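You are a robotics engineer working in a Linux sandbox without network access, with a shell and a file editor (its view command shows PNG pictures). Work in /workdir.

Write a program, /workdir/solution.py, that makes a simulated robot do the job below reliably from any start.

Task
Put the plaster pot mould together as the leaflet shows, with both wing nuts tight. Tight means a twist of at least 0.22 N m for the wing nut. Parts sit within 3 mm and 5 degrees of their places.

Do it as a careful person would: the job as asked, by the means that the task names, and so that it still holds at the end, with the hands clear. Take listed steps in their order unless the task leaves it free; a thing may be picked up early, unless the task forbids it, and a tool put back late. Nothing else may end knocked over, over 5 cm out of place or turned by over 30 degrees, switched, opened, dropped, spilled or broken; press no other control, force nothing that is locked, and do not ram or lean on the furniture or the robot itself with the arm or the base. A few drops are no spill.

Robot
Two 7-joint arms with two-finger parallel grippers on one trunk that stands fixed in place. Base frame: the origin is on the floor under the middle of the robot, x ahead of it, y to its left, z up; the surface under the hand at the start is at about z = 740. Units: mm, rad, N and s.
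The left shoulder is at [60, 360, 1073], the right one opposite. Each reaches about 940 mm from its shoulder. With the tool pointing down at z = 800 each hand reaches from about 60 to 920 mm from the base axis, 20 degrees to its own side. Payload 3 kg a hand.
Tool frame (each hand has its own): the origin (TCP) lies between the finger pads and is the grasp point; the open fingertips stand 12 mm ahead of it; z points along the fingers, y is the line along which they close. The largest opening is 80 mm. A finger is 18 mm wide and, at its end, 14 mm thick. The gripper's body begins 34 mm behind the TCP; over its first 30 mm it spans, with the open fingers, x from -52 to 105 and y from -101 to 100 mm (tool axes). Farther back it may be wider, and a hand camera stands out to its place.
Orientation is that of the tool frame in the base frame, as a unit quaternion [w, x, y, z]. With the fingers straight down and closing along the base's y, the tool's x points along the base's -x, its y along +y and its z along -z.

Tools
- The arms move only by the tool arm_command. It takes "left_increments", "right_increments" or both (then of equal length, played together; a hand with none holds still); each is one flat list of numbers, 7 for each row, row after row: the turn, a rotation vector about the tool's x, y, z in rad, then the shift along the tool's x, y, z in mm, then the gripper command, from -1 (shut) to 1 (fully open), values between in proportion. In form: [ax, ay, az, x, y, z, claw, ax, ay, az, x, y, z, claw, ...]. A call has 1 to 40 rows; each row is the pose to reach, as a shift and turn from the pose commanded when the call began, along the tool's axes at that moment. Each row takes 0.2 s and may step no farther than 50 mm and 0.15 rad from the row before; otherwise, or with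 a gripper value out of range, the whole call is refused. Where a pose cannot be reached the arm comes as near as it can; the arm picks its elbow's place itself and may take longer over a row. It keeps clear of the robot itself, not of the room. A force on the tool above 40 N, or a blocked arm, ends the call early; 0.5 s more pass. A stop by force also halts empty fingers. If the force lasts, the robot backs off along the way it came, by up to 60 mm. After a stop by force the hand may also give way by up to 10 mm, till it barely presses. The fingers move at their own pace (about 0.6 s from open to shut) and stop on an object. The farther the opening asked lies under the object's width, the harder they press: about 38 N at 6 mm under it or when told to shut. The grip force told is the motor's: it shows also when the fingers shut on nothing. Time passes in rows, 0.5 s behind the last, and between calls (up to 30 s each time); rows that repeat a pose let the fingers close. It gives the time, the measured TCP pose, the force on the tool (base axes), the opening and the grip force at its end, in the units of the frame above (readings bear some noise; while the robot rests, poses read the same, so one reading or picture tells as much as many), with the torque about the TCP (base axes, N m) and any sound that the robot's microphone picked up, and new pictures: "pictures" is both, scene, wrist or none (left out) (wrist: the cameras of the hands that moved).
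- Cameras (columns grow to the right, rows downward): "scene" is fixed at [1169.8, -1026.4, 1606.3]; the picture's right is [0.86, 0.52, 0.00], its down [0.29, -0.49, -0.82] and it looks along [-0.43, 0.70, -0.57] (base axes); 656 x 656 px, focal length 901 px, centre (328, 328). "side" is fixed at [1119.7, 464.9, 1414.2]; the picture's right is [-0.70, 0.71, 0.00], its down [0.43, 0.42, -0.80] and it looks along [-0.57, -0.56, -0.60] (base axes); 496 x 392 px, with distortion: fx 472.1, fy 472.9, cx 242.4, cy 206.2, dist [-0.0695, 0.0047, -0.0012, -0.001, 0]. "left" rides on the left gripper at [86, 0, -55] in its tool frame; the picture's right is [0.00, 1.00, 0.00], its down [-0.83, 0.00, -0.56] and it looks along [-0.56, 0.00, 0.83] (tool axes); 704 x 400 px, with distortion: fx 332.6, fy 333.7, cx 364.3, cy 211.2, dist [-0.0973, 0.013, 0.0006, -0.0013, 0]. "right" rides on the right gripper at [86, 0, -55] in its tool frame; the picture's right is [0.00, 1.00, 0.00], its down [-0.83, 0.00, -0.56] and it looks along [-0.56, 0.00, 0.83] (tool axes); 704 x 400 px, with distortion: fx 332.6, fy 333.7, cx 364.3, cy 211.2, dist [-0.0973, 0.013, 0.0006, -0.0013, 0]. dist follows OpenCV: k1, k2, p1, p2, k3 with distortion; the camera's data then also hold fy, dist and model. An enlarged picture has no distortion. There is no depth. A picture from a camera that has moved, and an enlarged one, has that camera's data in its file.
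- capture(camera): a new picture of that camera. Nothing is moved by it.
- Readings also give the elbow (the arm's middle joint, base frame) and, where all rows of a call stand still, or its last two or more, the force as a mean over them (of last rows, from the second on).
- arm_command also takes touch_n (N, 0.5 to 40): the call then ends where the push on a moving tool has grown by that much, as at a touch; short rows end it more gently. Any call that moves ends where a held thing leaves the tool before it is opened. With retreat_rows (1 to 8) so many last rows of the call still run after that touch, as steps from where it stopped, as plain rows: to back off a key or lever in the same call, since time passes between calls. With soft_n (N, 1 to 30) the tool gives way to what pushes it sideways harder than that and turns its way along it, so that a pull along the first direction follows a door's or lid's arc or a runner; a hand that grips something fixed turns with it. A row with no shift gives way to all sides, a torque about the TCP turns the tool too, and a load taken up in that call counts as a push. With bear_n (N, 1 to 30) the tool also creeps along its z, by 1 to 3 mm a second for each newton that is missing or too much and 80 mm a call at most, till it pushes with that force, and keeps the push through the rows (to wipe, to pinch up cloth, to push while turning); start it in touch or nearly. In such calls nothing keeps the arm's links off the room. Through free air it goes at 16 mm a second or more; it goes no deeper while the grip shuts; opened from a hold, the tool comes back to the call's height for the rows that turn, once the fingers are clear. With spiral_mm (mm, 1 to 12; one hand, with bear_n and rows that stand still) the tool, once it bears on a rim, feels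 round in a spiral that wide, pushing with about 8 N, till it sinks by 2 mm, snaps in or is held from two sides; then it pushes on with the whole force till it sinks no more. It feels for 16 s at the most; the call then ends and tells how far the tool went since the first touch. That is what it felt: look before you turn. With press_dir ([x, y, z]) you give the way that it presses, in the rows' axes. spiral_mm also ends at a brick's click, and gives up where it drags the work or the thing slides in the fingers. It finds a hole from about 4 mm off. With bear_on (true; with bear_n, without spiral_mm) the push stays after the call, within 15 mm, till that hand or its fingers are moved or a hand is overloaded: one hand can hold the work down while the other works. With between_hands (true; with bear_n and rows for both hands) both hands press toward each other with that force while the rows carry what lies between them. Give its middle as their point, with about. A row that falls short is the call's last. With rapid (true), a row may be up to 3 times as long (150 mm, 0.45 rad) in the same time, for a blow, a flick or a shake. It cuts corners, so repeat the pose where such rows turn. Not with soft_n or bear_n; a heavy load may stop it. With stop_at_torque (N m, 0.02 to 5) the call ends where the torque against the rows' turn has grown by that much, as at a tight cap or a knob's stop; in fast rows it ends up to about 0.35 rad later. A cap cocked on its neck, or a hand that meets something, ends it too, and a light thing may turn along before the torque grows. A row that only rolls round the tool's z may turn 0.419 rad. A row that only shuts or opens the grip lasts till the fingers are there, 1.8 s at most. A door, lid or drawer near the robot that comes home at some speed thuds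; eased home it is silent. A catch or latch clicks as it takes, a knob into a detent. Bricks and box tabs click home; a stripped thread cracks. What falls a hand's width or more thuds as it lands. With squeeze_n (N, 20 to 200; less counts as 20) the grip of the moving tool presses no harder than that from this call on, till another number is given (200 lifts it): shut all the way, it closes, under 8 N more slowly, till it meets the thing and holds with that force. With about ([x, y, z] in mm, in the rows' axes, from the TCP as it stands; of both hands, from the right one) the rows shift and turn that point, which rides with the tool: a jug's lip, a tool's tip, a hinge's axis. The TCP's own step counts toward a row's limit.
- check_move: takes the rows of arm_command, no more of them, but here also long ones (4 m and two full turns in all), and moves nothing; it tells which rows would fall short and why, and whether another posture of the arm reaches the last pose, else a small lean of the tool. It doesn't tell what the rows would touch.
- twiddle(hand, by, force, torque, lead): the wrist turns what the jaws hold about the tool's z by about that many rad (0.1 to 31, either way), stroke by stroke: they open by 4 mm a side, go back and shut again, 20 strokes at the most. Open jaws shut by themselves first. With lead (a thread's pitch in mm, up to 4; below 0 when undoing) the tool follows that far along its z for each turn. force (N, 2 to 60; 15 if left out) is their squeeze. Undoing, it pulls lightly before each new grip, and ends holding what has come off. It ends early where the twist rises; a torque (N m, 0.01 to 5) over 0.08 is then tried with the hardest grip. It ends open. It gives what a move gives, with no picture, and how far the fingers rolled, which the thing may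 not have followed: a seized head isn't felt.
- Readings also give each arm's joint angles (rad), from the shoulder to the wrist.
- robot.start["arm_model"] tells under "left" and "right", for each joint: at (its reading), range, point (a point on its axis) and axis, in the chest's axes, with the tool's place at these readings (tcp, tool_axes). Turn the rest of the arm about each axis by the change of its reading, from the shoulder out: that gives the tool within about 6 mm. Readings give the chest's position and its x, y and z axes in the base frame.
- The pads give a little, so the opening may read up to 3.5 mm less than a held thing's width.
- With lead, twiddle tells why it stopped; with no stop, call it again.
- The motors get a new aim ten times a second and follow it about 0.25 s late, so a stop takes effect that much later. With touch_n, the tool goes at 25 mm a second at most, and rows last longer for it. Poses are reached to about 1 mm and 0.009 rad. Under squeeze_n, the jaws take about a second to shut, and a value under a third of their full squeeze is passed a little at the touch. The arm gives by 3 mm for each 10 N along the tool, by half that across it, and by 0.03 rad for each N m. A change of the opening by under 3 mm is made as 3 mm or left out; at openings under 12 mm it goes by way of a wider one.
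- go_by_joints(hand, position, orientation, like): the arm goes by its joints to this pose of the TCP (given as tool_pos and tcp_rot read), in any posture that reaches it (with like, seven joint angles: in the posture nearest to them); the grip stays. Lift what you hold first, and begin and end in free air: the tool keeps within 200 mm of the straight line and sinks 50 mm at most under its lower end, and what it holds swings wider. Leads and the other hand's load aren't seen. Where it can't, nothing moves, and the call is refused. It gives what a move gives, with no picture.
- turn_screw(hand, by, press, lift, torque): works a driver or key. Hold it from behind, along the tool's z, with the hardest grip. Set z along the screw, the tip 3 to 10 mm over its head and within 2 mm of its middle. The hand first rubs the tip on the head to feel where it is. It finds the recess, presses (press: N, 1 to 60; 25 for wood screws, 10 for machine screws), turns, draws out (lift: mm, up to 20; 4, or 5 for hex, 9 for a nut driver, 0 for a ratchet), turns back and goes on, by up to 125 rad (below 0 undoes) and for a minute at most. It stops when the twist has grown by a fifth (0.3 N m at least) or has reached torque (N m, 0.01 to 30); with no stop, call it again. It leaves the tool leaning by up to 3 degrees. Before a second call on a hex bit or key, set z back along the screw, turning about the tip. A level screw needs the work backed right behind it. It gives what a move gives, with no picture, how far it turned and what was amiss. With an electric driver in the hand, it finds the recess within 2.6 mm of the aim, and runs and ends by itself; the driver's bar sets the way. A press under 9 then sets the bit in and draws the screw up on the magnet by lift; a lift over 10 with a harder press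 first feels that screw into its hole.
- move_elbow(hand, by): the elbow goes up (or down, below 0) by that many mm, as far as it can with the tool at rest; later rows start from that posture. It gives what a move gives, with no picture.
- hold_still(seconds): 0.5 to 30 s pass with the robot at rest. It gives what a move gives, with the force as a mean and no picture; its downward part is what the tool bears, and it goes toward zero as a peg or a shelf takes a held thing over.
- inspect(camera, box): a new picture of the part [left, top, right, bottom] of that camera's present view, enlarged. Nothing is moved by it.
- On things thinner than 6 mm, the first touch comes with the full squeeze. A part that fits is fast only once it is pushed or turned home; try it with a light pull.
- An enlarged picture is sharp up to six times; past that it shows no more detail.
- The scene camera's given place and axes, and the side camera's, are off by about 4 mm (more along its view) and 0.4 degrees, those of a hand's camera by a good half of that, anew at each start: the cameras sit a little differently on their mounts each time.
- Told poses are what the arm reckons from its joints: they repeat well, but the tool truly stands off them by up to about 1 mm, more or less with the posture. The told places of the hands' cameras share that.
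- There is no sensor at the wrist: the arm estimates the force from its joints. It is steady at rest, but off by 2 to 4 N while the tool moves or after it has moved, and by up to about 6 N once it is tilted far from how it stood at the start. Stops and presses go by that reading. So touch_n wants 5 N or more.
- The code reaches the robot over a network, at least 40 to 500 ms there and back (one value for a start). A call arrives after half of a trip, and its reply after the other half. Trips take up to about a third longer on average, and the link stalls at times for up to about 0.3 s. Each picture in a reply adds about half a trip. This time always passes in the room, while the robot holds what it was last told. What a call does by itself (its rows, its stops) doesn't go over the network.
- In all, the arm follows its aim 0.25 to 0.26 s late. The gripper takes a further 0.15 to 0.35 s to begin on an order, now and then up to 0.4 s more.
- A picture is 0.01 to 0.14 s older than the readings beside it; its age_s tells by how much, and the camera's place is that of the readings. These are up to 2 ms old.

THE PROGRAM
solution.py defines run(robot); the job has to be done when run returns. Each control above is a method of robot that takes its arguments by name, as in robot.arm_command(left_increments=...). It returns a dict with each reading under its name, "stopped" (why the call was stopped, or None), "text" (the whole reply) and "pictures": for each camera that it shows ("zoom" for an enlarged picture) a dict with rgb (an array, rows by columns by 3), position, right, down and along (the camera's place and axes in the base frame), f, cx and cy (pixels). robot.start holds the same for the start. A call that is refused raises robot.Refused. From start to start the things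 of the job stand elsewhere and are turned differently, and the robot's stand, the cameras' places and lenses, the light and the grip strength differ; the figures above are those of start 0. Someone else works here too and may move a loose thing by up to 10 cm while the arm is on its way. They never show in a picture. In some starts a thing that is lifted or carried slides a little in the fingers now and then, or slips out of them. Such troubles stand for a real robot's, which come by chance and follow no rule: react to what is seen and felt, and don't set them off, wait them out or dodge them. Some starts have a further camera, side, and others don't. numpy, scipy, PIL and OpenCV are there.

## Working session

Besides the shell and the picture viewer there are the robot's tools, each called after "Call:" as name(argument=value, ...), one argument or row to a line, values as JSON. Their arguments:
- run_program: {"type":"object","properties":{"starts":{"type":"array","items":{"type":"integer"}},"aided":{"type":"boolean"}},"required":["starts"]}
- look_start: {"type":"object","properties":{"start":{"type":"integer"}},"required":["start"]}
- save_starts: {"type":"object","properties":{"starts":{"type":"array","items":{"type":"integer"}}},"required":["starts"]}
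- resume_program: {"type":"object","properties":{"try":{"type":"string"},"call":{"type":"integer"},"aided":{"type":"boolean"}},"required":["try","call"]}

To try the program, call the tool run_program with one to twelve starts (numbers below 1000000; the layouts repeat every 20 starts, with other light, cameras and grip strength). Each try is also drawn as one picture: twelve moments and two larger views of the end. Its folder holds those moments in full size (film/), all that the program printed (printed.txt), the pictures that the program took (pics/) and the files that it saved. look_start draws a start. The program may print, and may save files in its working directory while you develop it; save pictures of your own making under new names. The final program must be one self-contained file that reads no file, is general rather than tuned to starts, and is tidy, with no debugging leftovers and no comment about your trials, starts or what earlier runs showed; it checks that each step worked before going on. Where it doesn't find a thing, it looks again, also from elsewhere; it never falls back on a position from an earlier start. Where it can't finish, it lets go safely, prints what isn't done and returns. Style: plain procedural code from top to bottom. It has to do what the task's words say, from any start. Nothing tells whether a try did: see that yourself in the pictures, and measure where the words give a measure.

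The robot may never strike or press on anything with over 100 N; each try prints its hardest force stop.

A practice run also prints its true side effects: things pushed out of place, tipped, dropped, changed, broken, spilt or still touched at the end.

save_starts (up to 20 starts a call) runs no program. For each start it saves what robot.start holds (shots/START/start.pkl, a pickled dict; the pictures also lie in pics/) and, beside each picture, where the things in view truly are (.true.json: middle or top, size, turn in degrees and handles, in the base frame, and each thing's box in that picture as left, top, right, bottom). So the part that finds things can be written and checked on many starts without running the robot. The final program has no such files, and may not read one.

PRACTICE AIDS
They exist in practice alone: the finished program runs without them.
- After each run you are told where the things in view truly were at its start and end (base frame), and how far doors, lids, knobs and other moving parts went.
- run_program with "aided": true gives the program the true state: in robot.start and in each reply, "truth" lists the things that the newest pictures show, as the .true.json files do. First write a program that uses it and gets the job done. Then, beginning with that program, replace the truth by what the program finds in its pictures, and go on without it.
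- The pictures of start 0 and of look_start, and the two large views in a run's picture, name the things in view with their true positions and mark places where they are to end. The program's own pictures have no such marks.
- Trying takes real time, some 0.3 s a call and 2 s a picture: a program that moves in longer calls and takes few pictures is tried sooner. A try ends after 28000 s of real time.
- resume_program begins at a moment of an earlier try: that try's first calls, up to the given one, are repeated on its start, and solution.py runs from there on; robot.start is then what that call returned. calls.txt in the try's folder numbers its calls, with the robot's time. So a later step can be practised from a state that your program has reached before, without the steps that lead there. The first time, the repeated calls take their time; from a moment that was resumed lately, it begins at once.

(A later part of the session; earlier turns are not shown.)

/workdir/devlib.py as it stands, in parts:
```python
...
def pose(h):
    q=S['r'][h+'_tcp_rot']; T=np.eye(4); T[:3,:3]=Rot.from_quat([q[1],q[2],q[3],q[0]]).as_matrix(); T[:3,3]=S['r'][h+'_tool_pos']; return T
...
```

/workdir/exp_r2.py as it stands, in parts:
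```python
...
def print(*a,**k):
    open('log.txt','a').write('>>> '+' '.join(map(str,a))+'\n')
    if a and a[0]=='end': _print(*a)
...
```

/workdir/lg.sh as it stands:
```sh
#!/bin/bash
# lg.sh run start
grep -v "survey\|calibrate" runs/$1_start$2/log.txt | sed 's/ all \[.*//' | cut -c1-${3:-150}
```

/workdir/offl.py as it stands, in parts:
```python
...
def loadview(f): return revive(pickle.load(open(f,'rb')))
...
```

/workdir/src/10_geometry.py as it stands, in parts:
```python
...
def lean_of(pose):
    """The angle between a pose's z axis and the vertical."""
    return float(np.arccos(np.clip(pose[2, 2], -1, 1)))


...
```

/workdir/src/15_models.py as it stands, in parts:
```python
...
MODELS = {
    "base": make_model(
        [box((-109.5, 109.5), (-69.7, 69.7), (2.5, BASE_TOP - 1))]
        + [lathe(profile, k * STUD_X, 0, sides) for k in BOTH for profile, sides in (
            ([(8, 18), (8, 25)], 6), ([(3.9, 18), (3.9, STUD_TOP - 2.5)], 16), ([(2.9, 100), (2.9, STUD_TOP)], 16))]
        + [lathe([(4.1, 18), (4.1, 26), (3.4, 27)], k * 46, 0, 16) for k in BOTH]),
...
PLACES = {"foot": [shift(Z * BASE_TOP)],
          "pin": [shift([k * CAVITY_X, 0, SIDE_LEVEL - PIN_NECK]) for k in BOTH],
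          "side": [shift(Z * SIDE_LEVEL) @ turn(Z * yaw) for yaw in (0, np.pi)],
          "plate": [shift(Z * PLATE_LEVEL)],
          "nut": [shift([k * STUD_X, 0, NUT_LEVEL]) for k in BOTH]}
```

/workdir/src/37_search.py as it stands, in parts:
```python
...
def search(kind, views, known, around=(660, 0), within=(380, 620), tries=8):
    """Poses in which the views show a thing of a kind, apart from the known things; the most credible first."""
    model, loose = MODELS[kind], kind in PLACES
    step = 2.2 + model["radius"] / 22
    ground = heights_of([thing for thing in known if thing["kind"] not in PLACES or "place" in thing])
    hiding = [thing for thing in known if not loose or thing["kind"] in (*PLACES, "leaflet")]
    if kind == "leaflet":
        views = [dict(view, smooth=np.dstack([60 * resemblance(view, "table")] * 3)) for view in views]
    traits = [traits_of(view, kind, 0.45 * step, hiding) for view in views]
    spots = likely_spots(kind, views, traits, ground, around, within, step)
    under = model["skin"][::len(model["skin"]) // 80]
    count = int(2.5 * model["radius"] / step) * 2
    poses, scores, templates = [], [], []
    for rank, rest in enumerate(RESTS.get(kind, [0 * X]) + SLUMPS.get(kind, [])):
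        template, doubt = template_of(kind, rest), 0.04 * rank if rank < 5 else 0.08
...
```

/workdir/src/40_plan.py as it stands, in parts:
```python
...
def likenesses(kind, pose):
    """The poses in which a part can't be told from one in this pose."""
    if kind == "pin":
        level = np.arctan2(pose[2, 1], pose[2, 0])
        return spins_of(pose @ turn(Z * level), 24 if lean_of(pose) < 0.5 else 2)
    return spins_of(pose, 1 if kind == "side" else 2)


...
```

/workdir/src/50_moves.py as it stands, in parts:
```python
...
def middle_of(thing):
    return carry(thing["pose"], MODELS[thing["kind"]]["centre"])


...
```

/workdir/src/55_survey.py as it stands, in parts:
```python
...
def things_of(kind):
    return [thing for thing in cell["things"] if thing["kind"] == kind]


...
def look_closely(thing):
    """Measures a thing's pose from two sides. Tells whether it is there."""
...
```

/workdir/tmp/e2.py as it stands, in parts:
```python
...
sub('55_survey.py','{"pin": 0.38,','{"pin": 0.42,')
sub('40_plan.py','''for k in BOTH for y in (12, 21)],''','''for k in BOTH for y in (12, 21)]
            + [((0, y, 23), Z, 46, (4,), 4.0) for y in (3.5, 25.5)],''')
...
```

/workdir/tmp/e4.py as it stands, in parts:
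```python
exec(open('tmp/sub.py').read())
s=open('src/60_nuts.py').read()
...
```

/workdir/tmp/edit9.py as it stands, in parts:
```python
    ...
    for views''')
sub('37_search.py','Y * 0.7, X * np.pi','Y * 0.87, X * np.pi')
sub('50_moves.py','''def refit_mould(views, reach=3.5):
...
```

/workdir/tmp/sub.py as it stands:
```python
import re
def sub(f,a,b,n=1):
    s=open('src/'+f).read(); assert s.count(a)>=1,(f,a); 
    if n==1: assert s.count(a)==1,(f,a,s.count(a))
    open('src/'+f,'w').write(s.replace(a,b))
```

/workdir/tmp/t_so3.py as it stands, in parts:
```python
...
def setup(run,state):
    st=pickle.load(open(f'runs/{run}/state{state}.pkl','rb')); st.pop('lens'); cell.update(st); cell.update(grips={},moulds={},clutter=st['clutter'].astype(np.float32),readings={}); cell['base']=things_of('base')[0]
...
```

View /workdir/tmp/m.png

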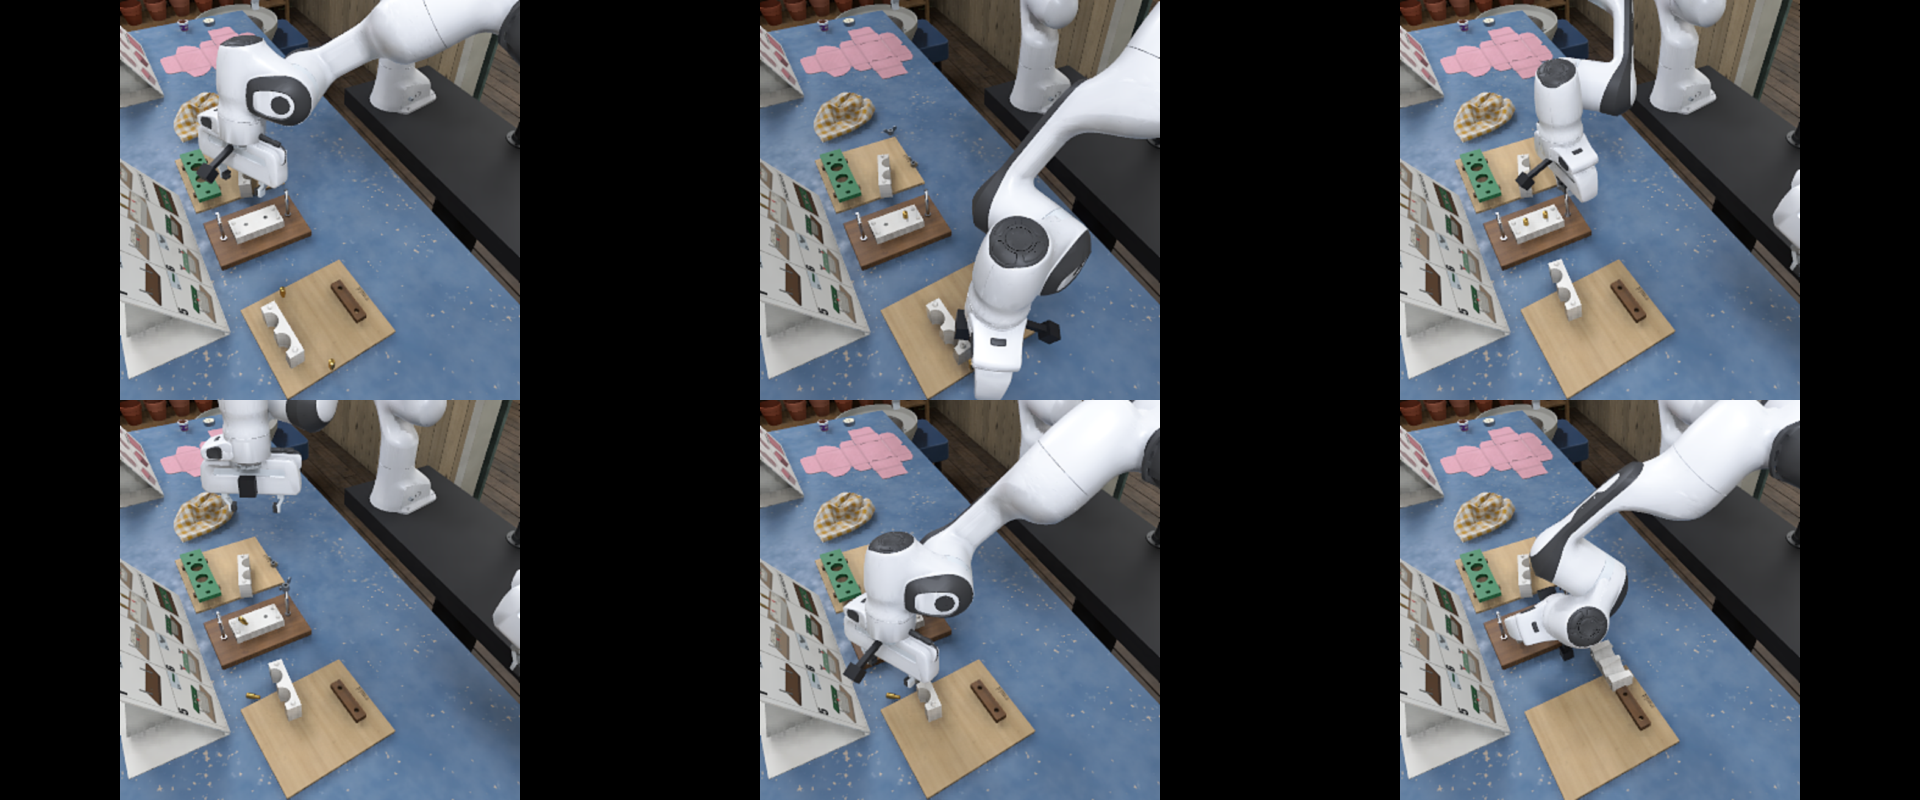

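```bash
cd /workdir && python3 - <<'E'
import glob,re,numpy as np
for f in sorted(glob.glob('runs/0[34]*/log.txt')):
    sv=[];seen=set();out=[]
    for l in open(f):
        m=re.match(r'\d+ t(\d+) (survey|close|gripped|plan|candidate) ?(\w+)? ?\[\s*([-\d. e]+)\]?.*',l)
        if not m: continue
        t,w,k,p=m.groups()
        try: p=np.array(p.split(),float)
        except: continue
        if w=='survey': sv.append([k,p,False])
        if w=='close' and k!='base':
            sh=float(re.search(r'shown ([\d.]+)',l).group(1))
            if sh>0.5 and sv:
                c=[s for s in sv if s[0]==k and not s[2]]
                if c and p[2]<760:
                    s=min(c,key=lambda s:np.linalg.norm(s[1][:2]-p[:2])); d=np.linalg.norm(s[1][:2]-p[:2])
                    s[2]=True
                    if 18<d<125 and abs(p[0]-442)>3: out.append('%s t%s %.0f'%(k,t,d))
    if out: print(f[5:-8],out)
E
```

```text
031_start0 ['pin t184 88', 'nut t568 104']
031_start2 ['nut t496 120']
031_start3 ['pin t247 102']
031_start6 ['nut t392 58']
036_start36 ['nut t506 104']
039_start20 ['pin t171 106']
047_start54 ['nut t473 77']
048_start35 ['pin t214 75']
048_start37 ['nut t489 100']
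```

```bash
cd /workdir && for f in runs/0[234]*/log.txt; do awk -v F=${f:5:-8} '/ candidate /{ if(!p){print F, prev; print F, $0; p=1} } / plan /{p=0} / close /{prev=$0}' $f | cut -c1-100 | awk 'NR%2==0' | head -3; done | awk '{print $1,$3,$5,$6,$7,$8}' | column -c 200 | head -50; grep -l "" runs/047*/log.txt | wc -l; ls runs/*/log.txt | wc -l
```

```text
12
105bash: column: command not found
```

```bash
cd /workdir && for f in runs/0[234]*/log.txt; do awk -v F=${f:5:-8} '/ candidate /{ if(!p){print F, $2,$4,$5,$6,$7,$8,$NF; p=1} } / plan /{p=0}' $f | head -2; done | head -70
```

```text
023_start9 t211 pin [555.57 237.97 749.24] yaw 1.02
023_start9 t358 side [ 621.01 -256.86 749.26] 1.7
024_start0 t160 pin [ 485.37 -307.79 749.66] 1.08
024_start0 t524 side [ 470.13 -429.29 747.74] 1.83
024_start1 t392 nut [649.94 348.18 748.62] yaw 1.36
024_start10 t760 base [497.56 -6.22 739.14] yaw 1.16
024_start13 t403 side [ 427.8 -309.35 769.34] 1.82
024_start13 t794 nut [456.27 326.88 739.83] yaw 0.82
024_start5 t145 pin [608.07 389.68 749.1 ] 1.13
024_start5 t250 pin [623.28 206.51 749.27] yaw 1.17
024_start7 t343 pin [785. 475.66 745.9 ] 1.01
024_start7 t460 side [747.15 380.93 749.14] yaw 1.85
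024_start8 t417 nut [ 703.62 -270.93 748.26] 1.54
024_start8 t536 nut [645.54 186.19 758.77] yaw 0.65
025_start12 t131 nut [ 630.98 -377.42 748.54] 1.51
026_start0 t100 base [638.66 -76.42 739.33] yaw 1.73
026_start0 t251 pin [ 485.73 -307.42 749.63] 1.1
026_start10 t215 pin [733.72 396.02 739.78] yaw 1.23
026_start12 t176 pin [758.44 171.31 748.74] yaw 0.9
026_start12 t245 pin [548.32 173.19 749.39] yaw 1.14
026_start13 t265 pin [ 647.76 -117.74 746.35] 1.01
026_start13 t745 nut [526.84 430.8 761.77] yaw 0.65
026_start2 t211 pin [557.17 297.45 746.33] yaw 1.0
026_start2 t940 nut [420.34 -50.68 739.85] yaw 1.43
026_start6 t455 base [643.93 134.43 738.95] yaw 1.19
031_start0 t554 nut [647.87 221.63 748.2 ] 1.35
031_start0 t1072 base [639.88 -61.16 739.77] yaw 1.11
031_start13 t802 nut [ 629.87 -131.13 740.07] 1.2
031_start3 t236 pin [662.89 286.79 755.17] yaw 0.96
031_start3 t865 base [636.67 74.01 738.97] yaw 1.13
031_start6 t659 nut [402.02 78.13 740.06] yaw 1.4
035_start3 t438 side [667.07 124.26 766.23] yaw 1.78
036_start27 t248 pin [ 609.58 -444.69 739.99] 0.84
036_start30 t671 nut [406.93 -74.55 739.89] yaw 1.43
036_start30 t1062 base [671.4 17.84 738.77] yaw 1.31
036_start36 t494 nut [ 535.62 -173.89 738.87] 1.55
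036_start38 t999 base [670.72 -28.96 739.16] yaw 1.23
039_start20 t260 pin [ 523.33 -145.66 745.32] 0.81
039_start23 t476 nut [426.06 -52.2 748.96] yaw 1.35
039_start24 t585 nut [ 673.29 -329.61 739.91] 1.45
039_start26 t647 nut [742.79 264.36 749.16] yaw 1.44
039_start26 t826 nut [671.16 292.4 745.01] yaw 0.8
039_start31 t487 nut [496.45 6.28 749.15] yaw 1.04
039_start35 t342 side [ 648.34 -109.49 750.52] 1.66
039_start37 t137 foot [656.02 403.15 749.92] yaw 1.89
047_start45 t542 nut [ 768.23 -355.38 739.36] 1.39
047_start45 t1004 nut [699.08 195.36 746.18] yaw 0.73
047_start46 t732 nut [ 430.68 -111.61 740.13] 1.37
047_start48 t1500 side [718.88 245.13 759.86] yaw 0.64
047_start51 t372 side [ 685.19 -181.11 748.45] 1.69
047_start54 t342 side [ 643.4 -275.42 748.02] 1.83
047_start57 t1197 pin [704.49 -39.97 748.55] yaw 0.76
047_start58 t516 nut [683.72 206.84 758.22] yaw 0.92
048_start21 t387 nut [649.32 86.26 766.59] yaw 1.16
048_start21 t676 nut [704.54 124.54 739.41] yaw 1.47
048_start24 t614 nut [427.59 -36.54 748.92] yaw 1.22
048_start24 t775 nut [494.84 -59.98 747.96] yaw 1.41
048_start29 t314 nut [516.55 45.92 768.15] yaw 1.06
048_start29 t710 nut [545.46 119.44 769.37] yaw 1.51
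048_start31 t927 nut [508.51 -29.69 748.66] yaw 1.47
048_start31 t1136 nut [430.65 -61.56 739.78] yaw 1.44
048_start35 t203 pin [652.79 209.01 749.01] yaw 1.05
048_start35 t530 nut [479.62 -16.19 739.84] yaw 1.41
048_start37 t474 nut [609.45 -25.93 758.12] yaw 1.22
048_start37 t649 nut [696.63 309.56 757.64] yaw 1.04
048_start51 t434 nut [478.29 -85.37 740.47] yaw 1.39
048_start51 t517 nut [523.11 -86.05 751.47] yaw 1.28
048_start56 t326 nut [616.87 61.99 769.55] yaw 1.38
048_start56 t492 nut [ 458.67 -149.04 748.65] 1.03
049_start21 t236 pin [ 690.33 -239.33 748.9 1.05
```

```bash
cd /workdir && cat exp_d.py tmp/t_perch.py tmp/t_so3.py offl.py; for s in 24 29 35 37 51 45 59 56; do echo == $s; grep ">>>" runs/049_start$s/log.txt | tail -4; grep checkpoint runs/049_start$s/log.txt | tail -1; done
```

```text
def run(robot):
    import os
    t=robot.start['t']
    f={'a':'/workdir/runs/039_start31/state134.pkl','b':'/workdir/runs/039_start26/state235.pkl'}['a' if t<700 else 'b']
    xload(robot,f)
    for h in HANDS: cell['aim'][h]=tool_pose(h)
    nut=[n for n in things_of('nut') if 'place' not in n]
    nut=min(nut,key=lambda n:np.linalg.norm(middle_of(n)-middle_of(cell['base'])))
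    try:
        persist(screw_on,nut)
    except Unfinished as e: print(e)
    retire()
exec(open('/workdir/tmp/t_so3.py').read().split("def shake")[0])
import os
for run,state,n,kind,near in (('047_start57','353','355','pin',(667,110)),('047_start48','461','463','pin',(680,25)),('047_start45','323','326','nut',(589,108))):
    os.chdir('/workdir'); setup(run,state); os.chdir('/workdir/tmp')
    views=[loadview(f) for f in sorted(glob.glob(f'/workdir/runs/{run}/n{n}_*{kind}.pkl'))]
    th=min(things_of(kind),key=lambda t:np.linalg.norm(middle_of(t)[:2]-near)); th.pop('place',None)
    views_of=lambda t:views
    t=time.time(); ok=look_closely(th); print(run,ok,middle_of(th),np.degrees(lean_of(th['pose'])),'%.1fs'%(time.time()-t)); print(open('log.txt').read().splitlines()[-1])
exec(open('/workdir/offl.py').read())
def setup(run,state):
    st=pickle.load(open(f'runs/{run}/state{state}.pkl','rb')); st.pop('lens'); cell.update(st); cell.update(grips={},moulds={},clutter=st['clutter'].astype(np.float32),readings={}); cell['base']=things_of('base')[0]
def shake(model,pose,views,others,rounds=(30,20,10)):
    rng=np.random.default_rng(0); best=[fit(model,pose,views,2,others,LOOSE)]
    for count,wide in zip(rounds,(0.8,0.5,0.25)):
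        best=sorted(best,key=lambda r:-r[1])[:3]
        for k in range(count):
            p=best[k%len(best[:3])][0]
            best.append(fit(model,turn_about(carry(p,model['centre']),rng.normal(0,wide/1.7,3))@p,views,4,others,(5,5,5,.3,.3,.3)))
        yield max(best,key=lambda r:r[1])
if __name__=='__main__':
  setup('026_start13','145'); os_=None
  import os; os.chdir('/workdir/tmp')
  for n in ('146','152','163'):
    views=[loadview(f) for f in sorted(glob.glob(f'/workdir/runs/026_start13/n{n}_*nut.pkl'))]
    nut=[t for t in things_of('nut') if 'place' not in t][0]; nut['pose']=views[0]['pose']
    t=time.time(); res=search('nut',views,apart_from(nut),middle_of(nut)[:2],(16,16),tries=6); print(n,'search %.1fs'%(time.time()-t),[(round(m,2),round(np.degrees(lean_of(p)))) for m,p in res])
    t=time.time()
    for p,q in shake(MODELS['nut'],res[0][1],views,neighbours_of(nut)): print('  q %.2f'%q,carry(p,MODELS['nut']['centre']),'up',p[2,:3],'%.1fs'%(time.time()-t))
    for k,v in enumerate(views): xsave(f'so{n}_{k}',v,[(MODELS['nut'],p)])
"""offline helpers: load library, build things from truth"""
import glob,json,pickle,time,sys
src=''.join(open(f).read() for f in sorted(glob.glob('/workdir/src/*.py')))
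exec(src); exec(open('/workdir/exp_common.py').read())
def load_truth(n):
    out={}
    for f in glob.glob(f'/workdir/shots/{n}/pics/*.true.json'):
        t=json.load(open(f)); t=t if isinstance(t,list) else t.get('things',t)
        for x in t: out[(x['name'],tuple(x['centre']))]=x
    return list(out.values())
def revive(p):
    v={**p,**{k:x for k,x in make_view({'rgb':p['rgb'],'f':0,'cx':0,'cy':0},None).items() if k in('smooth','tint')}}; v['blinds']=[(FINGER,b) for b in p['blinds']]; return v
def loadview(f): return revive(pickle.load(open(f,'rb')))
def load_survey(n):
    d=pickle.load(open(f'/workdir/surveys/{n}.pkl','rb')); cell['mount']=d['mount']
    return [revive(p) for p in d['views']],d['truth'],d['fixed']
== 24
>>> pin popped [648.0, 67.0, 788.0] 91
>>> pin popped [683.0, 58.0, 788.0] 92
>>> end the pin is nowhere to be seen 3
62 t330 checkpoint advance calls 186
== 29
>>> pin popped [581.0, 20.0, 788.0] 91
>>> pin popped [610.0, 24.0, 788.0] 91
>>> end the pin is nowhere to be seen 1
62 t293 checkpoint advance calls 163
== 35
>>> pin popped [641.0, -32.0, 792.0] 16
>>> Trying again: the fingers missed the pin.
>>> Trying again: the fingers missed the pin.
>>> end the pin is nowhere to be seen 4
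170 t972 checkpoint advance calls 459
== 37
>>> pin popped [664.0, 174.0, 788.0] 91
>>> pin popped [649.0, 103.0, 788.0] 92
>>> end the pin is nowhere to be seen 0
66 t307 checkpoint advance calls 155
== 51
>>> pin popped [647.0, 49.0, 792.0] 20
>>> pin popped [583.0, 85.0, 766.0] 91
>>> end the pin is nowhere to be seen 18
89 t827 checkpoint advance calls 480
== 45
>>> pin popped [611.0, -76.0, 746.0] 91
>>> pin popped [642.0, 52.0, 788.0] 91
>>> end the pin is nowhere to be seen 19
113 t842 checkpoint advance calls 561
== 59
>>> pin popped [676.0, 14.0, 792.0] 19
>>> pin popped [689.0, -20.0, 788.0] 92
>>> pin popped [671.0, 1.0, 788.0] 91
>>> end the pin is nowhere to be seen 2
126 t583 checkpoint advance calls 306
== 56
>>> Trying again: the pin slipped out of the fingers.
>>> pin popped [759.0, 191.0, 746.0] 91
>>> pin popped [635.0, 24.0, 775.0] 180
>>> end it went wrong too often 3
118 t758 checkpoint advance calls 367
```

```bash
cd /workdir && ./lg.sh 049 56 140 | sed -n '40,125p'; ./lg.sh 049 51 140 | tail -52 | head -24
```

```text
53 t283 down pin [490.75 295.2 745.59] yaw -58.8 lean 89.9 p [490.8 273. 755.6] F [ 0.1 -0.2 3. ] Tz 0.12 gap 10.8 short 2.75
54 t286 checkpoint advance calls 137
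55 t293 close pin [490.64 295.5 746.85] yaw 153.6 lean 92.0 shown 0.55
56 t293 plan l w12 g[ 9. 0. 30.] pitch 47>-45 roll -0.3>-1.1 FINAL [664. 68. 771.] lean 0
57 t299 refit pin [490.09 294.3 746.81] yaw -89.7 lean 92.0 q 0.61 by [-0.54 -1.2 -0.18]
58 t304 gripped p [489.8 263.4 755.5] F [-1. 0.5 4.1] Tz 0.21 gap 10.3 short 0.56 width 12
59 t310 refit pin [664.4 66.91 854.45] yaw 60.0 lean 0.7 q 0.47 by [-0.02 -0.59 -0.71]
60 t310 mould base [684.99 56.6 739.88] yaw -29.3 lean 0.3 q 0.75 by [-0.08 0.98 -0.8 ]
61 t313 refit pin [663.38 67.78 787.54] yaw 60.5 lean 1.9 q 0.58 by [-0.27 -0.87 -0.05]
62 t313 mould base [684.4 56.57 739.36] yaw -29.3 lean 0.3 q 0.77 by [-0.58 -0.03 -0.52]
63 t316 touch p [668.5 77.8 801.3] F [ 0.4 -1.1 6.8] Tz -0.09 gap 10.3 off [0.59 0.17 0.03]
64 t327 refit pin [663.94 67.83 770.22] yaw 61.2 lean 1.5 q 0.51 by [-0.08 -0.79 0.6 ]
65 t327 mould base [684.59 56.49 739.9 ] yaw -29.2 lean 0.3 q 0.46 by [ 0.19 -0.09 0.54]
66 t327 sits pin [663.94 67.83 770.22] yaw 61.2 lean 1.5 off [-0.27 -0.33 -0.07] share 0.39
67 t327 checkpoint advance calls 161
68 t335 close pin [603.11 284.58 748.04] yaw -125.3 lean 0.6 shown 0.55
69 t335 plan l w12 g[-1. 0. 27.] pitch 8>7 roll -1.7>-2.1 FINAL [706. 45. 770.] lean 0
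70 t341 refit pin [602.84 284.62 748.98] yaw 29.7 lean 0.7 q 0.5 by [-0.27 0.04 0.06]
71 t346 gripped p [602.2 283.7 775.6] F [ 0. -1.1 0.3] Tz 0.11 gap 11.0 short 0.61 width 12
72 t350 refit pin [704.73 44.53 853.98] yaw -14.2 lean 0.7 q 0.56 by [-0.81 -0.18 -2.08]
73 t350 mould base [683.81 56.36 739.64] yaw -29.4 lean 0.0 q 0.78 by [-0.78 -0.13 -0.26]
74 t352 refit pin [705.01 45.12 788.02] yaw -14.2 lean 0.8 q 0.59 by [-0.09 0.05 -0.27]
75 t352 mould base [683.71 56.76 739.46] yaw -29.4 lean 0.0 q 0.72 by [-0.1 0.4 -0.18]
76 t356 touch p [705.2 45.3 798.1] F [ 1.2 -0.5 2.3] Tz 0.22 gap 11.0 off [ 0.37 0.35 -0.63]
77 t366 refit pin [705.7 45.19 769.11] yaw -14.3 lean 0.8 q 0.54 by [ 0.69 -0.13 -0.01]
78 t366 mould base [684.45 57.03 739.38] yaw -29.3 lean 0.2 q 0.56 by [ 0.74 0.27 -0.08]
79 t366 sits pin [705.7 45.19 769.11] yaw -14.3 lean 0.8 off [ 0.46 0. -0.67] share 0.42
80 t366 checkpoint advance calls 185
81 t375 close nut [ 531.19 -193.88 740.2 ] yaw -102.0 lean 0.8 shown 0.58
82 t375 plan l w19 g[ 0. 0. 15.] pitch -1>-0 roll -0.1>0.7 FINAL [614. 96. 847.] lean 0
83 t379 refit nut [ 531.75 -192.93 740.05] yaw -102.3 lean 0.8 q 0.57 by [ 0.57 0.95 -0.08]
84 t385 gripped p [ 531.2 -192.9 754.9] F [ 0. -0.5 2. ] Tz 0.04 gap 16.8 short 0.58 width 19.0
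85 t391 refit nut [614.18 96.76 879.81] yaw 60.7 lean 0.8 q 0.6 by [ 0.49 -0.08 -1.04]
86 t391 mould base [685.11 57.74 739.64] yaw -29.3 lean 0.2 q 0.74 by [0.66 0.71 0.26]
>>> pin popped [759.0, 191.0, 746.0] 91
>>> pin popped [635.0, 24.0, 775.0] 180
87 t453 checkpoint advance calls 256
88 t464 close pin [671.94 56.89 782.34] yaw 14.1 lean 2.4 shown 0.05
89 t464 close pin [649.16 61.89 755.52] yaw 30.7 lean 33.2 shown 0.42
90 t480 candidate pin [636.8 23.62 758.09] yaw -83.1 lean 0.8 merit 1.27
91 t491 close pin [635.55 22.92 788.81] yaw -102.4 lean 179.1 shown 0.49
92 t514 dragged p [586. -27.2 774.8] F [0.4 2.6 0.5] Tz -0.12 gap 11.3 width 12.41 way [-49.5 -49.5 0. ] by [-48.91 -48.71 1.55]
93 t516 checkpoint advance calls 278
94 t522 close pin [585.92 -26.64 768.28] yaw 93.7 lean 179.8 shown 0.47
95 t539 dragged p [553.6 -39.5 755.9] F [1.4 0.9 1.4] Tz -0.10 gap 11.0 width 11.98 way [-32.34 -13.39 0. ] by [-32.35 -13.11 2.13]
96 t542 checkpoint advance calls 289
97 t549 close pin [553.56 -39.83 768.36] yaw -68.1 lean 179.9 shown 0.5
98 t570 dragged p [529. -14.6 755.7] F [ 1.2 -0.1 0.3] Tz -0.04 gap 11.0 width 11.92 way [-24.75 24.75 0. ] by [-24.59 25.29 1.87]
99 t573 checkpoint advance calls 300
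100 t581 close pin [528.5 -15.04 768.55] yaw -73.9 lean 180.0 shown 0.51
101 t602 dragged p [561. -28.4 755.6] F [-2. 0.7 1.5] Tz 0.02 gap 11.0 width 12.0 way [ 32.34 -13.39 0. ] by [ 32.61 -13.47 1.66]
102 t604 checkpoint advance calls 311
103 t612 close pin [560.75 -28.15 768.05] yaw -68.8 lean 179.8 shown 0.5
104 t632 dragged p [526.4 -27.9 755.8] F [1.3 1.2 0.3] Tz -0.08 gap 11.0 width 11.99 way [-35. 0. 0.] by [-34.29 0.26 2. ]
105 t635 checkpoint advance calls 322
106 t642 close pin [525.68 -28.12 768.52] yaw -74.2 lean 179.0 shown 0.51
107 t663 dragged p [560.6 -28.7 755.5] F [-0.5 0.6 1.7] Tz -0.03 gap 11.0 width 12.47 way [35. 0. 0.] by [34.83 -0.35 1.63]
108 t666 checkpoint advance calls 333
109 t674 close pin [560.75 -28.57 768.24] yaw -66.6 lean 179.9 shown 0.5
110 t674 unreachable right [560.72 -28.58 753.8 ]
111 t694 dragged p [525.9 -28.9 755.6] F [ 1. -1.1 0.5] Tz -0.01 gap 11.0 width 11.93 way [-35. 0. 0.] by [-34.92 -0.28 1.87]
112 t696 checkpoint advance calls 345
113 t703 close pin [525.57 -29.15 768.6 ] yaw -66.2 lean 179.8 shown 0.5
114 t724 dragged p [560.9 -29.1 755.4] F [-0.6 0. 1.4] Tz -0.07 gap 11.3 width 12.01 way [35. 0. 0.] by [35.26 0.19 1.43]
115 t727 checkpoint advance calls 356
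116 t734 close pin [560.86 -28.68 768.03] yaw -74.6 lean 179.9 shown 0.5
117 t755 dragged p [525.6 -28.4 756.2] F [0.7 1.6 1. ] Tz -0.03 gap 11.0 width 12.0 way [-35. 0. 0.] by [-35.39 0.25 2.4 ]
118 t758 checkpoint advance calls 367
119 t766 close pin [525.33 -28.59 768.5 ] yaw -75.1 lean 180.0 shown 0.51
120 t787 dragged p [560.1 -28.6 755.9] F [-0.5 0.9 0.9] Tz -0.02 gap 11.5 width 12.02 way [35. 0. 0.] by [34.71 0.03 2.1 ]
>>> end it went wrong too often 3
83 t791 mould base [624.3 30.08 739.95] yaw -148.9 lean 0.2 q 0.7 by [-0.57 -0.48 0.15]
84 t796 touch p [611.4 25.1 804.2] F [-0.1 -3.5 0. ] Tz -0.16 gap 10.4 off [0.53 0.18 3.88]
85 t814 spiral p [610.8 23.8 798. ] F [-3. 7.4 8.5] Tz 0.00 gap 10.6 high -2.32
86 t827 refit pin [603.6 16.41 769.3 ] yaw 51.7 lean 1.7 q 0.62 by [-2.43 -0.1 1.67]
87 t827 mould base [623.81 28.02 739.14] yaw -149.8 lean 0.2 q 0.73 by [-0.5 -2.06 -0.81]
88 t827 sits pin [603.6 16.41 769.3 ] yaw 51.7 lean 1.7 off [ 0.64 -0.06 -0.2 ] share 0.41
89 t827 checkpoint advance calls 480
90 t835 close pin [640.33 40.71 780.94] yaw -109.6 lean 5.2 shown 0.12
91 t835 close pin [643.71 40.75 765.46] yaw -158.3 lean 9.5 shown 0.29
92 t853 candidate pin [563.72 229.5 749.58] yaw 41.6 lean 0.4 merit 0.71
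93 t866 close pin [548.96 247.29 751.39] yaw -68.0 lean 3.8 shown 0.09
94 t866 close pin [549.75 234.03 762.59] yaw -2.1 lean 90.1 shown 0.17
95 t866 candidate pin [585.49 238.17 762.32] yaw 5.8 lean 91.4 merit 0.67
96 t882 close pin [584.33 252.38 754.54] yaw 111.0 lean 0.9 shown 0.04
97 t882 close pin [579.13 235.11 782.51] yaw 20.5 lean 99.6 shown 0.06
98 t882 candidate pin [ 749.36 -106.15 756.64] yaw 164.7 lean 92.2 merit 0.67
99 t904 close pin [ 772.89 -107.91 754.26] yaw -71.5 lean 88.8 shown 0.24
100 t904 close pin [ 740.85 -114.31 761.87] yaw -134.9 lean 112.3 shown 0.0
101 t904 candidate pin [ 547.73 -129.8 755.3 ] yaw -88.2 lean 94.2 merit 0.64
102 t904 candidate pin [728.78 185.54 754.63] yaw -177.1 lean 91.2 merit 0.64
103 t904 candidate pin [700.4 247.34 755.31] yaw 166.4 lean 92.3 merit 0.61
104 t904 candidate pin [ 732.24 -108.07 756.03] yaw 143.3 lean 89.3 merit 0.58
105 t904 candidate pin [ 764.6 -102.38 749.09] yaw -138.5 lean 1.5 merit 0.51
106 t958 candidate pin [ 749.55 -109.84 754.89] yaw 176.4 lean 94.4 merit 0.73
```

```bash
cd /workdir && python3 - <<'E'
exec(open('tmp/sub.py').read())
sub('40_plan.py','24 if lean_of(pose) < 0.5 else 2)','24 if abs(pose[2, 2]) > 0.88 else 2)')
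sub('37_search.py','''    hiding = [thing for thing in known if not loose or thing["kind"] in (*PLACES, "leaflet")]
''','''    bearers = [thing for thing in known if "place" in thing and MODELS[thing["kind"]]["radius"] > 2 * model["radius"]]
    hiding = [thing for thing in known if not loose or thing["kind"] in (*PLACES, "leaflet") and not any(thing is b for b in bearers)]
''')
E
cat > tmp/t_onfoot.py <<'E'
exec(open('/workdir/tmp/t_so3.py').read().split("def shake")[0])
import os,re
for run in ('24','29','35','37','51','45','59'):
    run='049_start'+run
    os.chdir('/workdir'); L=open(f'runs/{run}/log.txt').read().splitlines()
    i=max(k for k,l in enumerate(L) if 'checkpoint' in l); state='%03d'%int(L[i].split()[0]); n=int(state)+1
    setup(run,state); os.chdir('/workdir/tmp')
    views=[loadview(f) for f in sorted(glob.glob(f'/workdir/runs/{run}/n{n:03d}_*pin.pkl'))]
    near=views[0]['pose'][:2,3]
    th=min([t for t in things_of('pin') if 'place' not in t],key=lambda t:np.linalg.norm(middle_of(t)[:2]-near))
    views_of=lambda t:views; print(run,'was',middle_of(th),[l[15:] for l in L if 'popped' in l][-2:])
    t=time.time(); ok=look_closely(th); print('   ',ok,middle_of(th),np.degrees(lean_of(th['pose'])),'%.1fs'%(time.time()-t),open('log.txt').read().splitlines()[-1][-10:])
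E
OMP_NUM_THREADS=1 python3 tmp/t_onfoot.py
```

```text
049_start24 was [632.14  68.18 784.36] ['[648.0, 67.0, 788.0] 91', '[683.0, 58.0, 788.0] 92']
    True [648.64  67.47 787.52] 91.87032517021723 0.8s shown 0.58
049_start29 was [588.02  33.12 785.48] ['[581.0, 20.0, 788.0] 91', '[610.0, 24.0, 788.0] 91']
    True [580.75  20.61 788.84] 92.49283091493974 0.8s shown 0.65
049_start35 was [686.9  -29.24 785.13] ['[658.0, -35.0, 788.0] 91', '[641.0, -32.0, 792.0] 16']
    False [686.9  -29.24 785.13] 0.02267456759650926 10.5s shown 0.36
049_start37 was [666.92 156.14 784.13] ['[664.0, 174.0, 788.0] 91', '[649.0, 103.0, 788.0] 92']
    True [665.13 172.98 787.  ] 91.12921254871016 0.8s shown 0.56
049_start51 was [645.98  44.89 784.78] ['[647.0, 49.0, 792.0] 20', '[583.0, 85.0, 766.0] 91']
    True [633.96  34.31 787.56] 91.73250533569893 1.0s shown 0.56
049_start45 was [ 699.24 -107.27  740.21] ['[611.0, -76.0, 746.0] 91', '[642.0, 52.0, 788.0] 91']
    False [ 699.24 -107.27  740.21] 79.20326847773087 5.8s shown 0.37
049_start59 was [669.09  17.06 784.51] ['[689.0, -20.0, 788.0] 92', '[671.0, 1.0, 788.0] 91']
    True [670.09   0.88 787.7 ] 92.06064228089618 0.9s shown 0.63
```

```bash
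cd /workdir && ./lg.sh 047 51 150 | grep -n "checkpoint\|drop\|>>>\|TRUE.*nut" | sed -n 1,60p | tail -42; ./lg.sh 047 51 150 | awk '/calls 41[48]/{p=1} p' | head -40
```

```text
135:   TRUE t514 nut+1 (564.0, -2.0, 865.0, 0) rel [ 80.3  -0.6 125.8]
138:131 t516 drop nut [564.23 -2.53 850.04] yaw 30.7 lean 0.2 p [564.4 -2.9 865.3] F [-0.9 -0.2 2.4] Tz -0.20 gap 16.9 off [0.06 0.04 3.55]
141:   TRUE t528 nut+1 (564.0, -2.0, 858.0, 0) rel [ 79.9  -0.6 119. ]
160:   TRUE t611 nut+1 (564.0, -2.0, 852.0, 0) rel [ 79.8  -0.9 112.8]
166:157 t621 checkpoint screw_on calls 287
171:   TRUE t654 nut-1 (701.0, 76.0, 893.0, 0) rel [-78.    0.2 153.6]
174:   TRUE t659 nut-1 (702.0, 78.0, 865.0, 1) rel [-79.7  -0.2 125.9]
177:166 t662 drop nut [701.99 77.4 849.76] yaw -149.2 lean 0.1 p [702.1 77.3 865.7] F [0.3 1.3 1.1] Tz -0.05 gap 16.8 off [-0.32 -0.49 3.27]
183:   TRUE t674 nut-1 (703.0, 80.0, 851.0, 0) rel [-81.7  -1.5 112. ]
186:171 t678 checkpoint check_mould calls 315
193:178 t710 elbow p [ 743.4 96.8 1008.6] F [0.4 0.1 0. ] Tz 0.26 gap 79.9 drop 24.62 q [-0.14 0.85 0.8 1.17 -0.5 1.38 -2.03]
201:>>> A pin has left its place.
202:186 t734 checkpoint put_aside calls 339
236:   TRUE t855 nut+1 (566.0, -3.0, 858.0, 0) rel [ 80.3   0.3 118.9]
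253:235 t904 elbow p [ 489.4 -250.5 780. ] F [-0.5 2.2 1.6] Tz -0.03 gap 17.2 drop 21.8 q [ 1.1 0.5 -0.7 2.49 0.89 0.41 -0.92]
257:239 t917 checkpoint put_aside calls 414
259:241 t924 checkpoint put_aside calls 418
326:>>> Trying again: a wing nut doesn't come up its stud.
327:308 t1138 checkpoint put_aside calls 493
339:>>> Trying again: a wing nut isn't to be seen on its stud.
340:318 t1201 checkpoint put_aside calls 516
342:319 t1218 elbow p [ 743.3 98.4 1010.5] F [2.1 0.2 0.3] Tz 0.06 gap 79.9 drop 23.53 q [-0.14 0.84 0.79 1.17 -0.48 1.39 -2.04]
411:>>> Trying again: a wing nut doesn't come up its stud.
412:388 t1438 checkpoint put_aside calls 598
413:389 t1457 elbow p [ 744.4 96.4 1008.5] F [-1.8 0. 2.3] Tz 0.11 gap 79.9 drop 22.7 q [-0.12 0.84 0.77 1.17 -0.47 1.38 -2.05]
482:>>> Trying again: a wing nut doesn't come up its stud.
483:458 t1672 checkpoint put_aside calls 679
494:>>> Trying again: a wing nut isn't to be seen on its stud.
495:468 t1723 checkpoint put_aside calls 698
496:469 t1729 elbow p [ 471.2 -500.5 1089.2] F [1. 1.4 1.4] Tz -0.14 gap 79.9 drop 21.36 q [ 0.53 -0.51 -0.78 2.39 -0.39 1.16 -0.02]
509:>>> Trying again: a wing nut isn't to be seen on its stud.
510:480 t1788 checkpoint put_aside calls 722
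579:>>> Trying again: a wing nut doesn't come up its stud.
580:548 t2021 checkpoint put_aside calls 802
590:>>> Trying again: a wing nut isn't to be seen on its stud.
591:558 t2081 checkpoint put_aside calls 823
592:559 t2098 elbow p [ 745. 96.4 1008.3] F [-0.6 -2.6 -0.7] Tz 0.08 gap 79.9 drop 28.08 q [-0.16 0.88 0.85 1.16 -0.53 1.4 -2.02]
604:>>> Trying again: a wing nut isn't to be seen on its stud.
605:570 t2145 checkpoint put_aside calls 847
675:>>> Trying again: a wing nut doesn't come up its stud.
676:>>> Stopped, because it went wrong too often.
677:>>> Not done: putting on a pin, putting on a nut, tightening the wing nuts.
239 t917 checkpoint put_aside calls 414
240 t924 close nut [ 489.98 -250.71 739.12] yaw 30.0 lean 0.6 shown 0.59
241 t924 checkpoint put_aside calls 418
242 t935 nut nut [702.9 79.86 839.15] yaw -26.1 lean 0.4 q 0.6 n 3 high 0.47 off [ 0.64 -1.33] lag -0.02
243 t939 mould base [634.78 38.57 738.93] yaw -148.7 lean 0.0 q 0.72 by [ 0.63 -0.38 0.14]
244 t939 nut nut [702.83 79.76 838.96] yaw -26.0 lean 0.2 q 0.71 n 3 high 0.07 off [-0.4 -0.33] lag 0.01
245 t944 mould base [634.88 38.63 738.91] yaw -148.8 lean 0.0 q 0.61 by [ 0.1 0.06 -0.02]
246 t944 nut nut [702.88 79.85 838.88] yaw -26.1 lean 0.1 q 0.66 n 3 high 0.02 off [-0.43 -0.32] lag -0.0
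247 t959 stroke p [703.2 80.2 853.8] F [-0.5 1.9 4.3] Tz -0.12 gap 16.2 turned -2.0 high 0.41 s None e [-0.12 0.03]
248 t959 mould base [634.65 38.2 739.08] yaw -149.0 lean 0.0 q 0.72 by [-0.23 -0.43 0.17]
249 t959 nut nut [703.46 79.53 839.33] yaw 91.7 lean 0.5 q 0.62 n 3 high 0.32 off [0.19 0.04] lag 0.06
250 t968 stroke p [703. 79.9 853.4] F [0.7 0.2 0. ] Tz -0.02 gap 24.2 turned -3.14 high 0.94 s None e [-0.32 -0.27]
251 t968 mould base [635.41 37.7 738.71] yaw -148.5 lean 0.5 q 0.65 by [ 0.75 -0.51 -0.37]
252 t968 nut nut [703.06 80.3 839.04] yaw -88.9 lean 0.2 q 0.65 n 3 high -0.13 off [0.3 0.53] lag -0.02
253 t976 stroke p [704.2 80. 853.4] F [0. 2.5 2.7] Tz 0.00 gap 24.2 turned -3.15 high 0.5 s None e [ 0.88 -0.17]
254 t976 mould base [635.07 38.12 739.46] yaw -148.3 lean 0.1 q 0.71 by [-0.33 0.42 0.75]
255 t976 nut nut [703.35 80.66 839.36] yaw 93.7 lean 0.2 q 0.65 n 3 high -0.24 off [0.4 0.54] lag 0.03
256 t985 stroke p [703.5 80.1 853.9] F [0.4 2.1 1. ] Tz -0.05 gap 24.2 turned -3.14 high 0.39 s None e [ 0.18 -0.07]
257 t985 mould base [634.87 38.37 739.11] yaw -148.4 lean 0.1 q 0.7 by [-0.2 0.25 -0.34]
258 t985 nut nut [703.17 80.6 838.9 ] yaw -86.4 lean 0.3 q 0.66 n 3 high -0.3 off [0.3 0.3] lag 0.0
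259 t994 stroke p [703.1 80.6 854. ] F [0.7 1.2 1.6] Tz -0.07 gap 24.2 turned -3.15 high 0.32 s None e [-0.22 0.43]
260 t994 mould base [635.18 38.13 739.23] yaw -148.2 lean 0.2 q 0.66 by [ 0.31 -0.24 0.12]
261 t994 nut nut [703.16 80.57 839.13] yaw 93.7 lean 0.2 q 0.65 n 3 high -0.29 off [0.26 0.29] lag -0.01
262 t1003 stroke p [703.6 79.4 854.9] F [0.7 1.7 1.6] Tz -0.20 gap 24.2 turned -3.15 high 0.34 s None e [ 0.28 -0.77]
263 t1003 mould base [635.35 37.58 739.43] yaw -148.1 lean 0.2 q 0.68 by [ 0.17 -0.55 0.19]
264 t1003 nut nut [703. 79.81 839.17] yaw -85.3 lean 0.1 q 0.65 n 3 high -0.5 off [ 0.1 -0.05] lag 0.01
265 t1012 stroke p [702.9 80.8 854. ] F [2. 0.5 1.4] Tz -0.04 gap 24.2 turned -3.15 high 0.13 s None e [-0.42 0.63]
266 t1012 mould base [635.3 37.86 738.97] yaw -148.0 lean 0.1 q 0.66 by [-0.05 0.28 -0.45]
267 t1012 nut nut [703.13 80.84 839.07] yaw 94.7 lean 0.2 q 0.64 n 3 high -0.03 off [0.26 0.47] lag -0.01
268 t1020 stroke p [703.4 79.8 853.9] F [0.5 1.3 1.8] Tz 0.00 gap 24.2 turned -3.15 high 0.59 s None e [ 0.08 -0.37]
269 t1020 mould base [635.39 37.65 739.15] yaw -148.1 lean 0.2 q 0.68 by [ 0.09 -0.21 0.18]
270 t1020 nut nut [703.12 80.14 838.75] yaw -86.2 lean 0.1 q 0.65 n 3 high -0.58 off [0.17 0.05] lag -0.02
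271 t1029 stroke p [702.9 80.3 854.7] F [ 0.7 -0.2 3.7] Tz 0.22 gap 24.2 turned -3.14 high 0.04 s None e [-0.42 0.13]
272 t1029 mould base [635.07 37.96 739.44] yaw -148.0 lean 0.2 q 0.68 by [-0.32 0.31 0.28]
273 t1029 nut nut [702.84 80.58 839.04] yaw 93.5 lean 0.2 q 0.64 n 3 high -0.59 off [0.28 0.12] lag -0.01
274 t1038 stroke p [703.8 79.9 855. ] F [ 0.6 -0.4 -1.3] Tz 0.13 gap 24.2 turned -3.15 high 0.04 s None e [ 0.48 -0.27]
275 t1038 mould base [635.04 37.41 739.65] yaw -148.1 lean 0.1 q 0.67 by [-0.03 -0.56 0.21]
276 t1038 nut nut [703.21 79.97 839. ] yaw -86.7 lean 0.3 q 0.62 n 3 high -0.65 off [0.32 0.17] lag -0.01
277 t1047 stroke p [703.1 80.4 854. ] F [1.1 2.9 2.5] Tz -0.03 gap 24.2 turned -3.14 high -0.03 s None e [-0.22 0.23]
278 t1047 mould base [634.79 38.12 739.4 ] yaw -148.3 lean 0.2 q 0.66 by [-0.26 0.72 -0.26]
```

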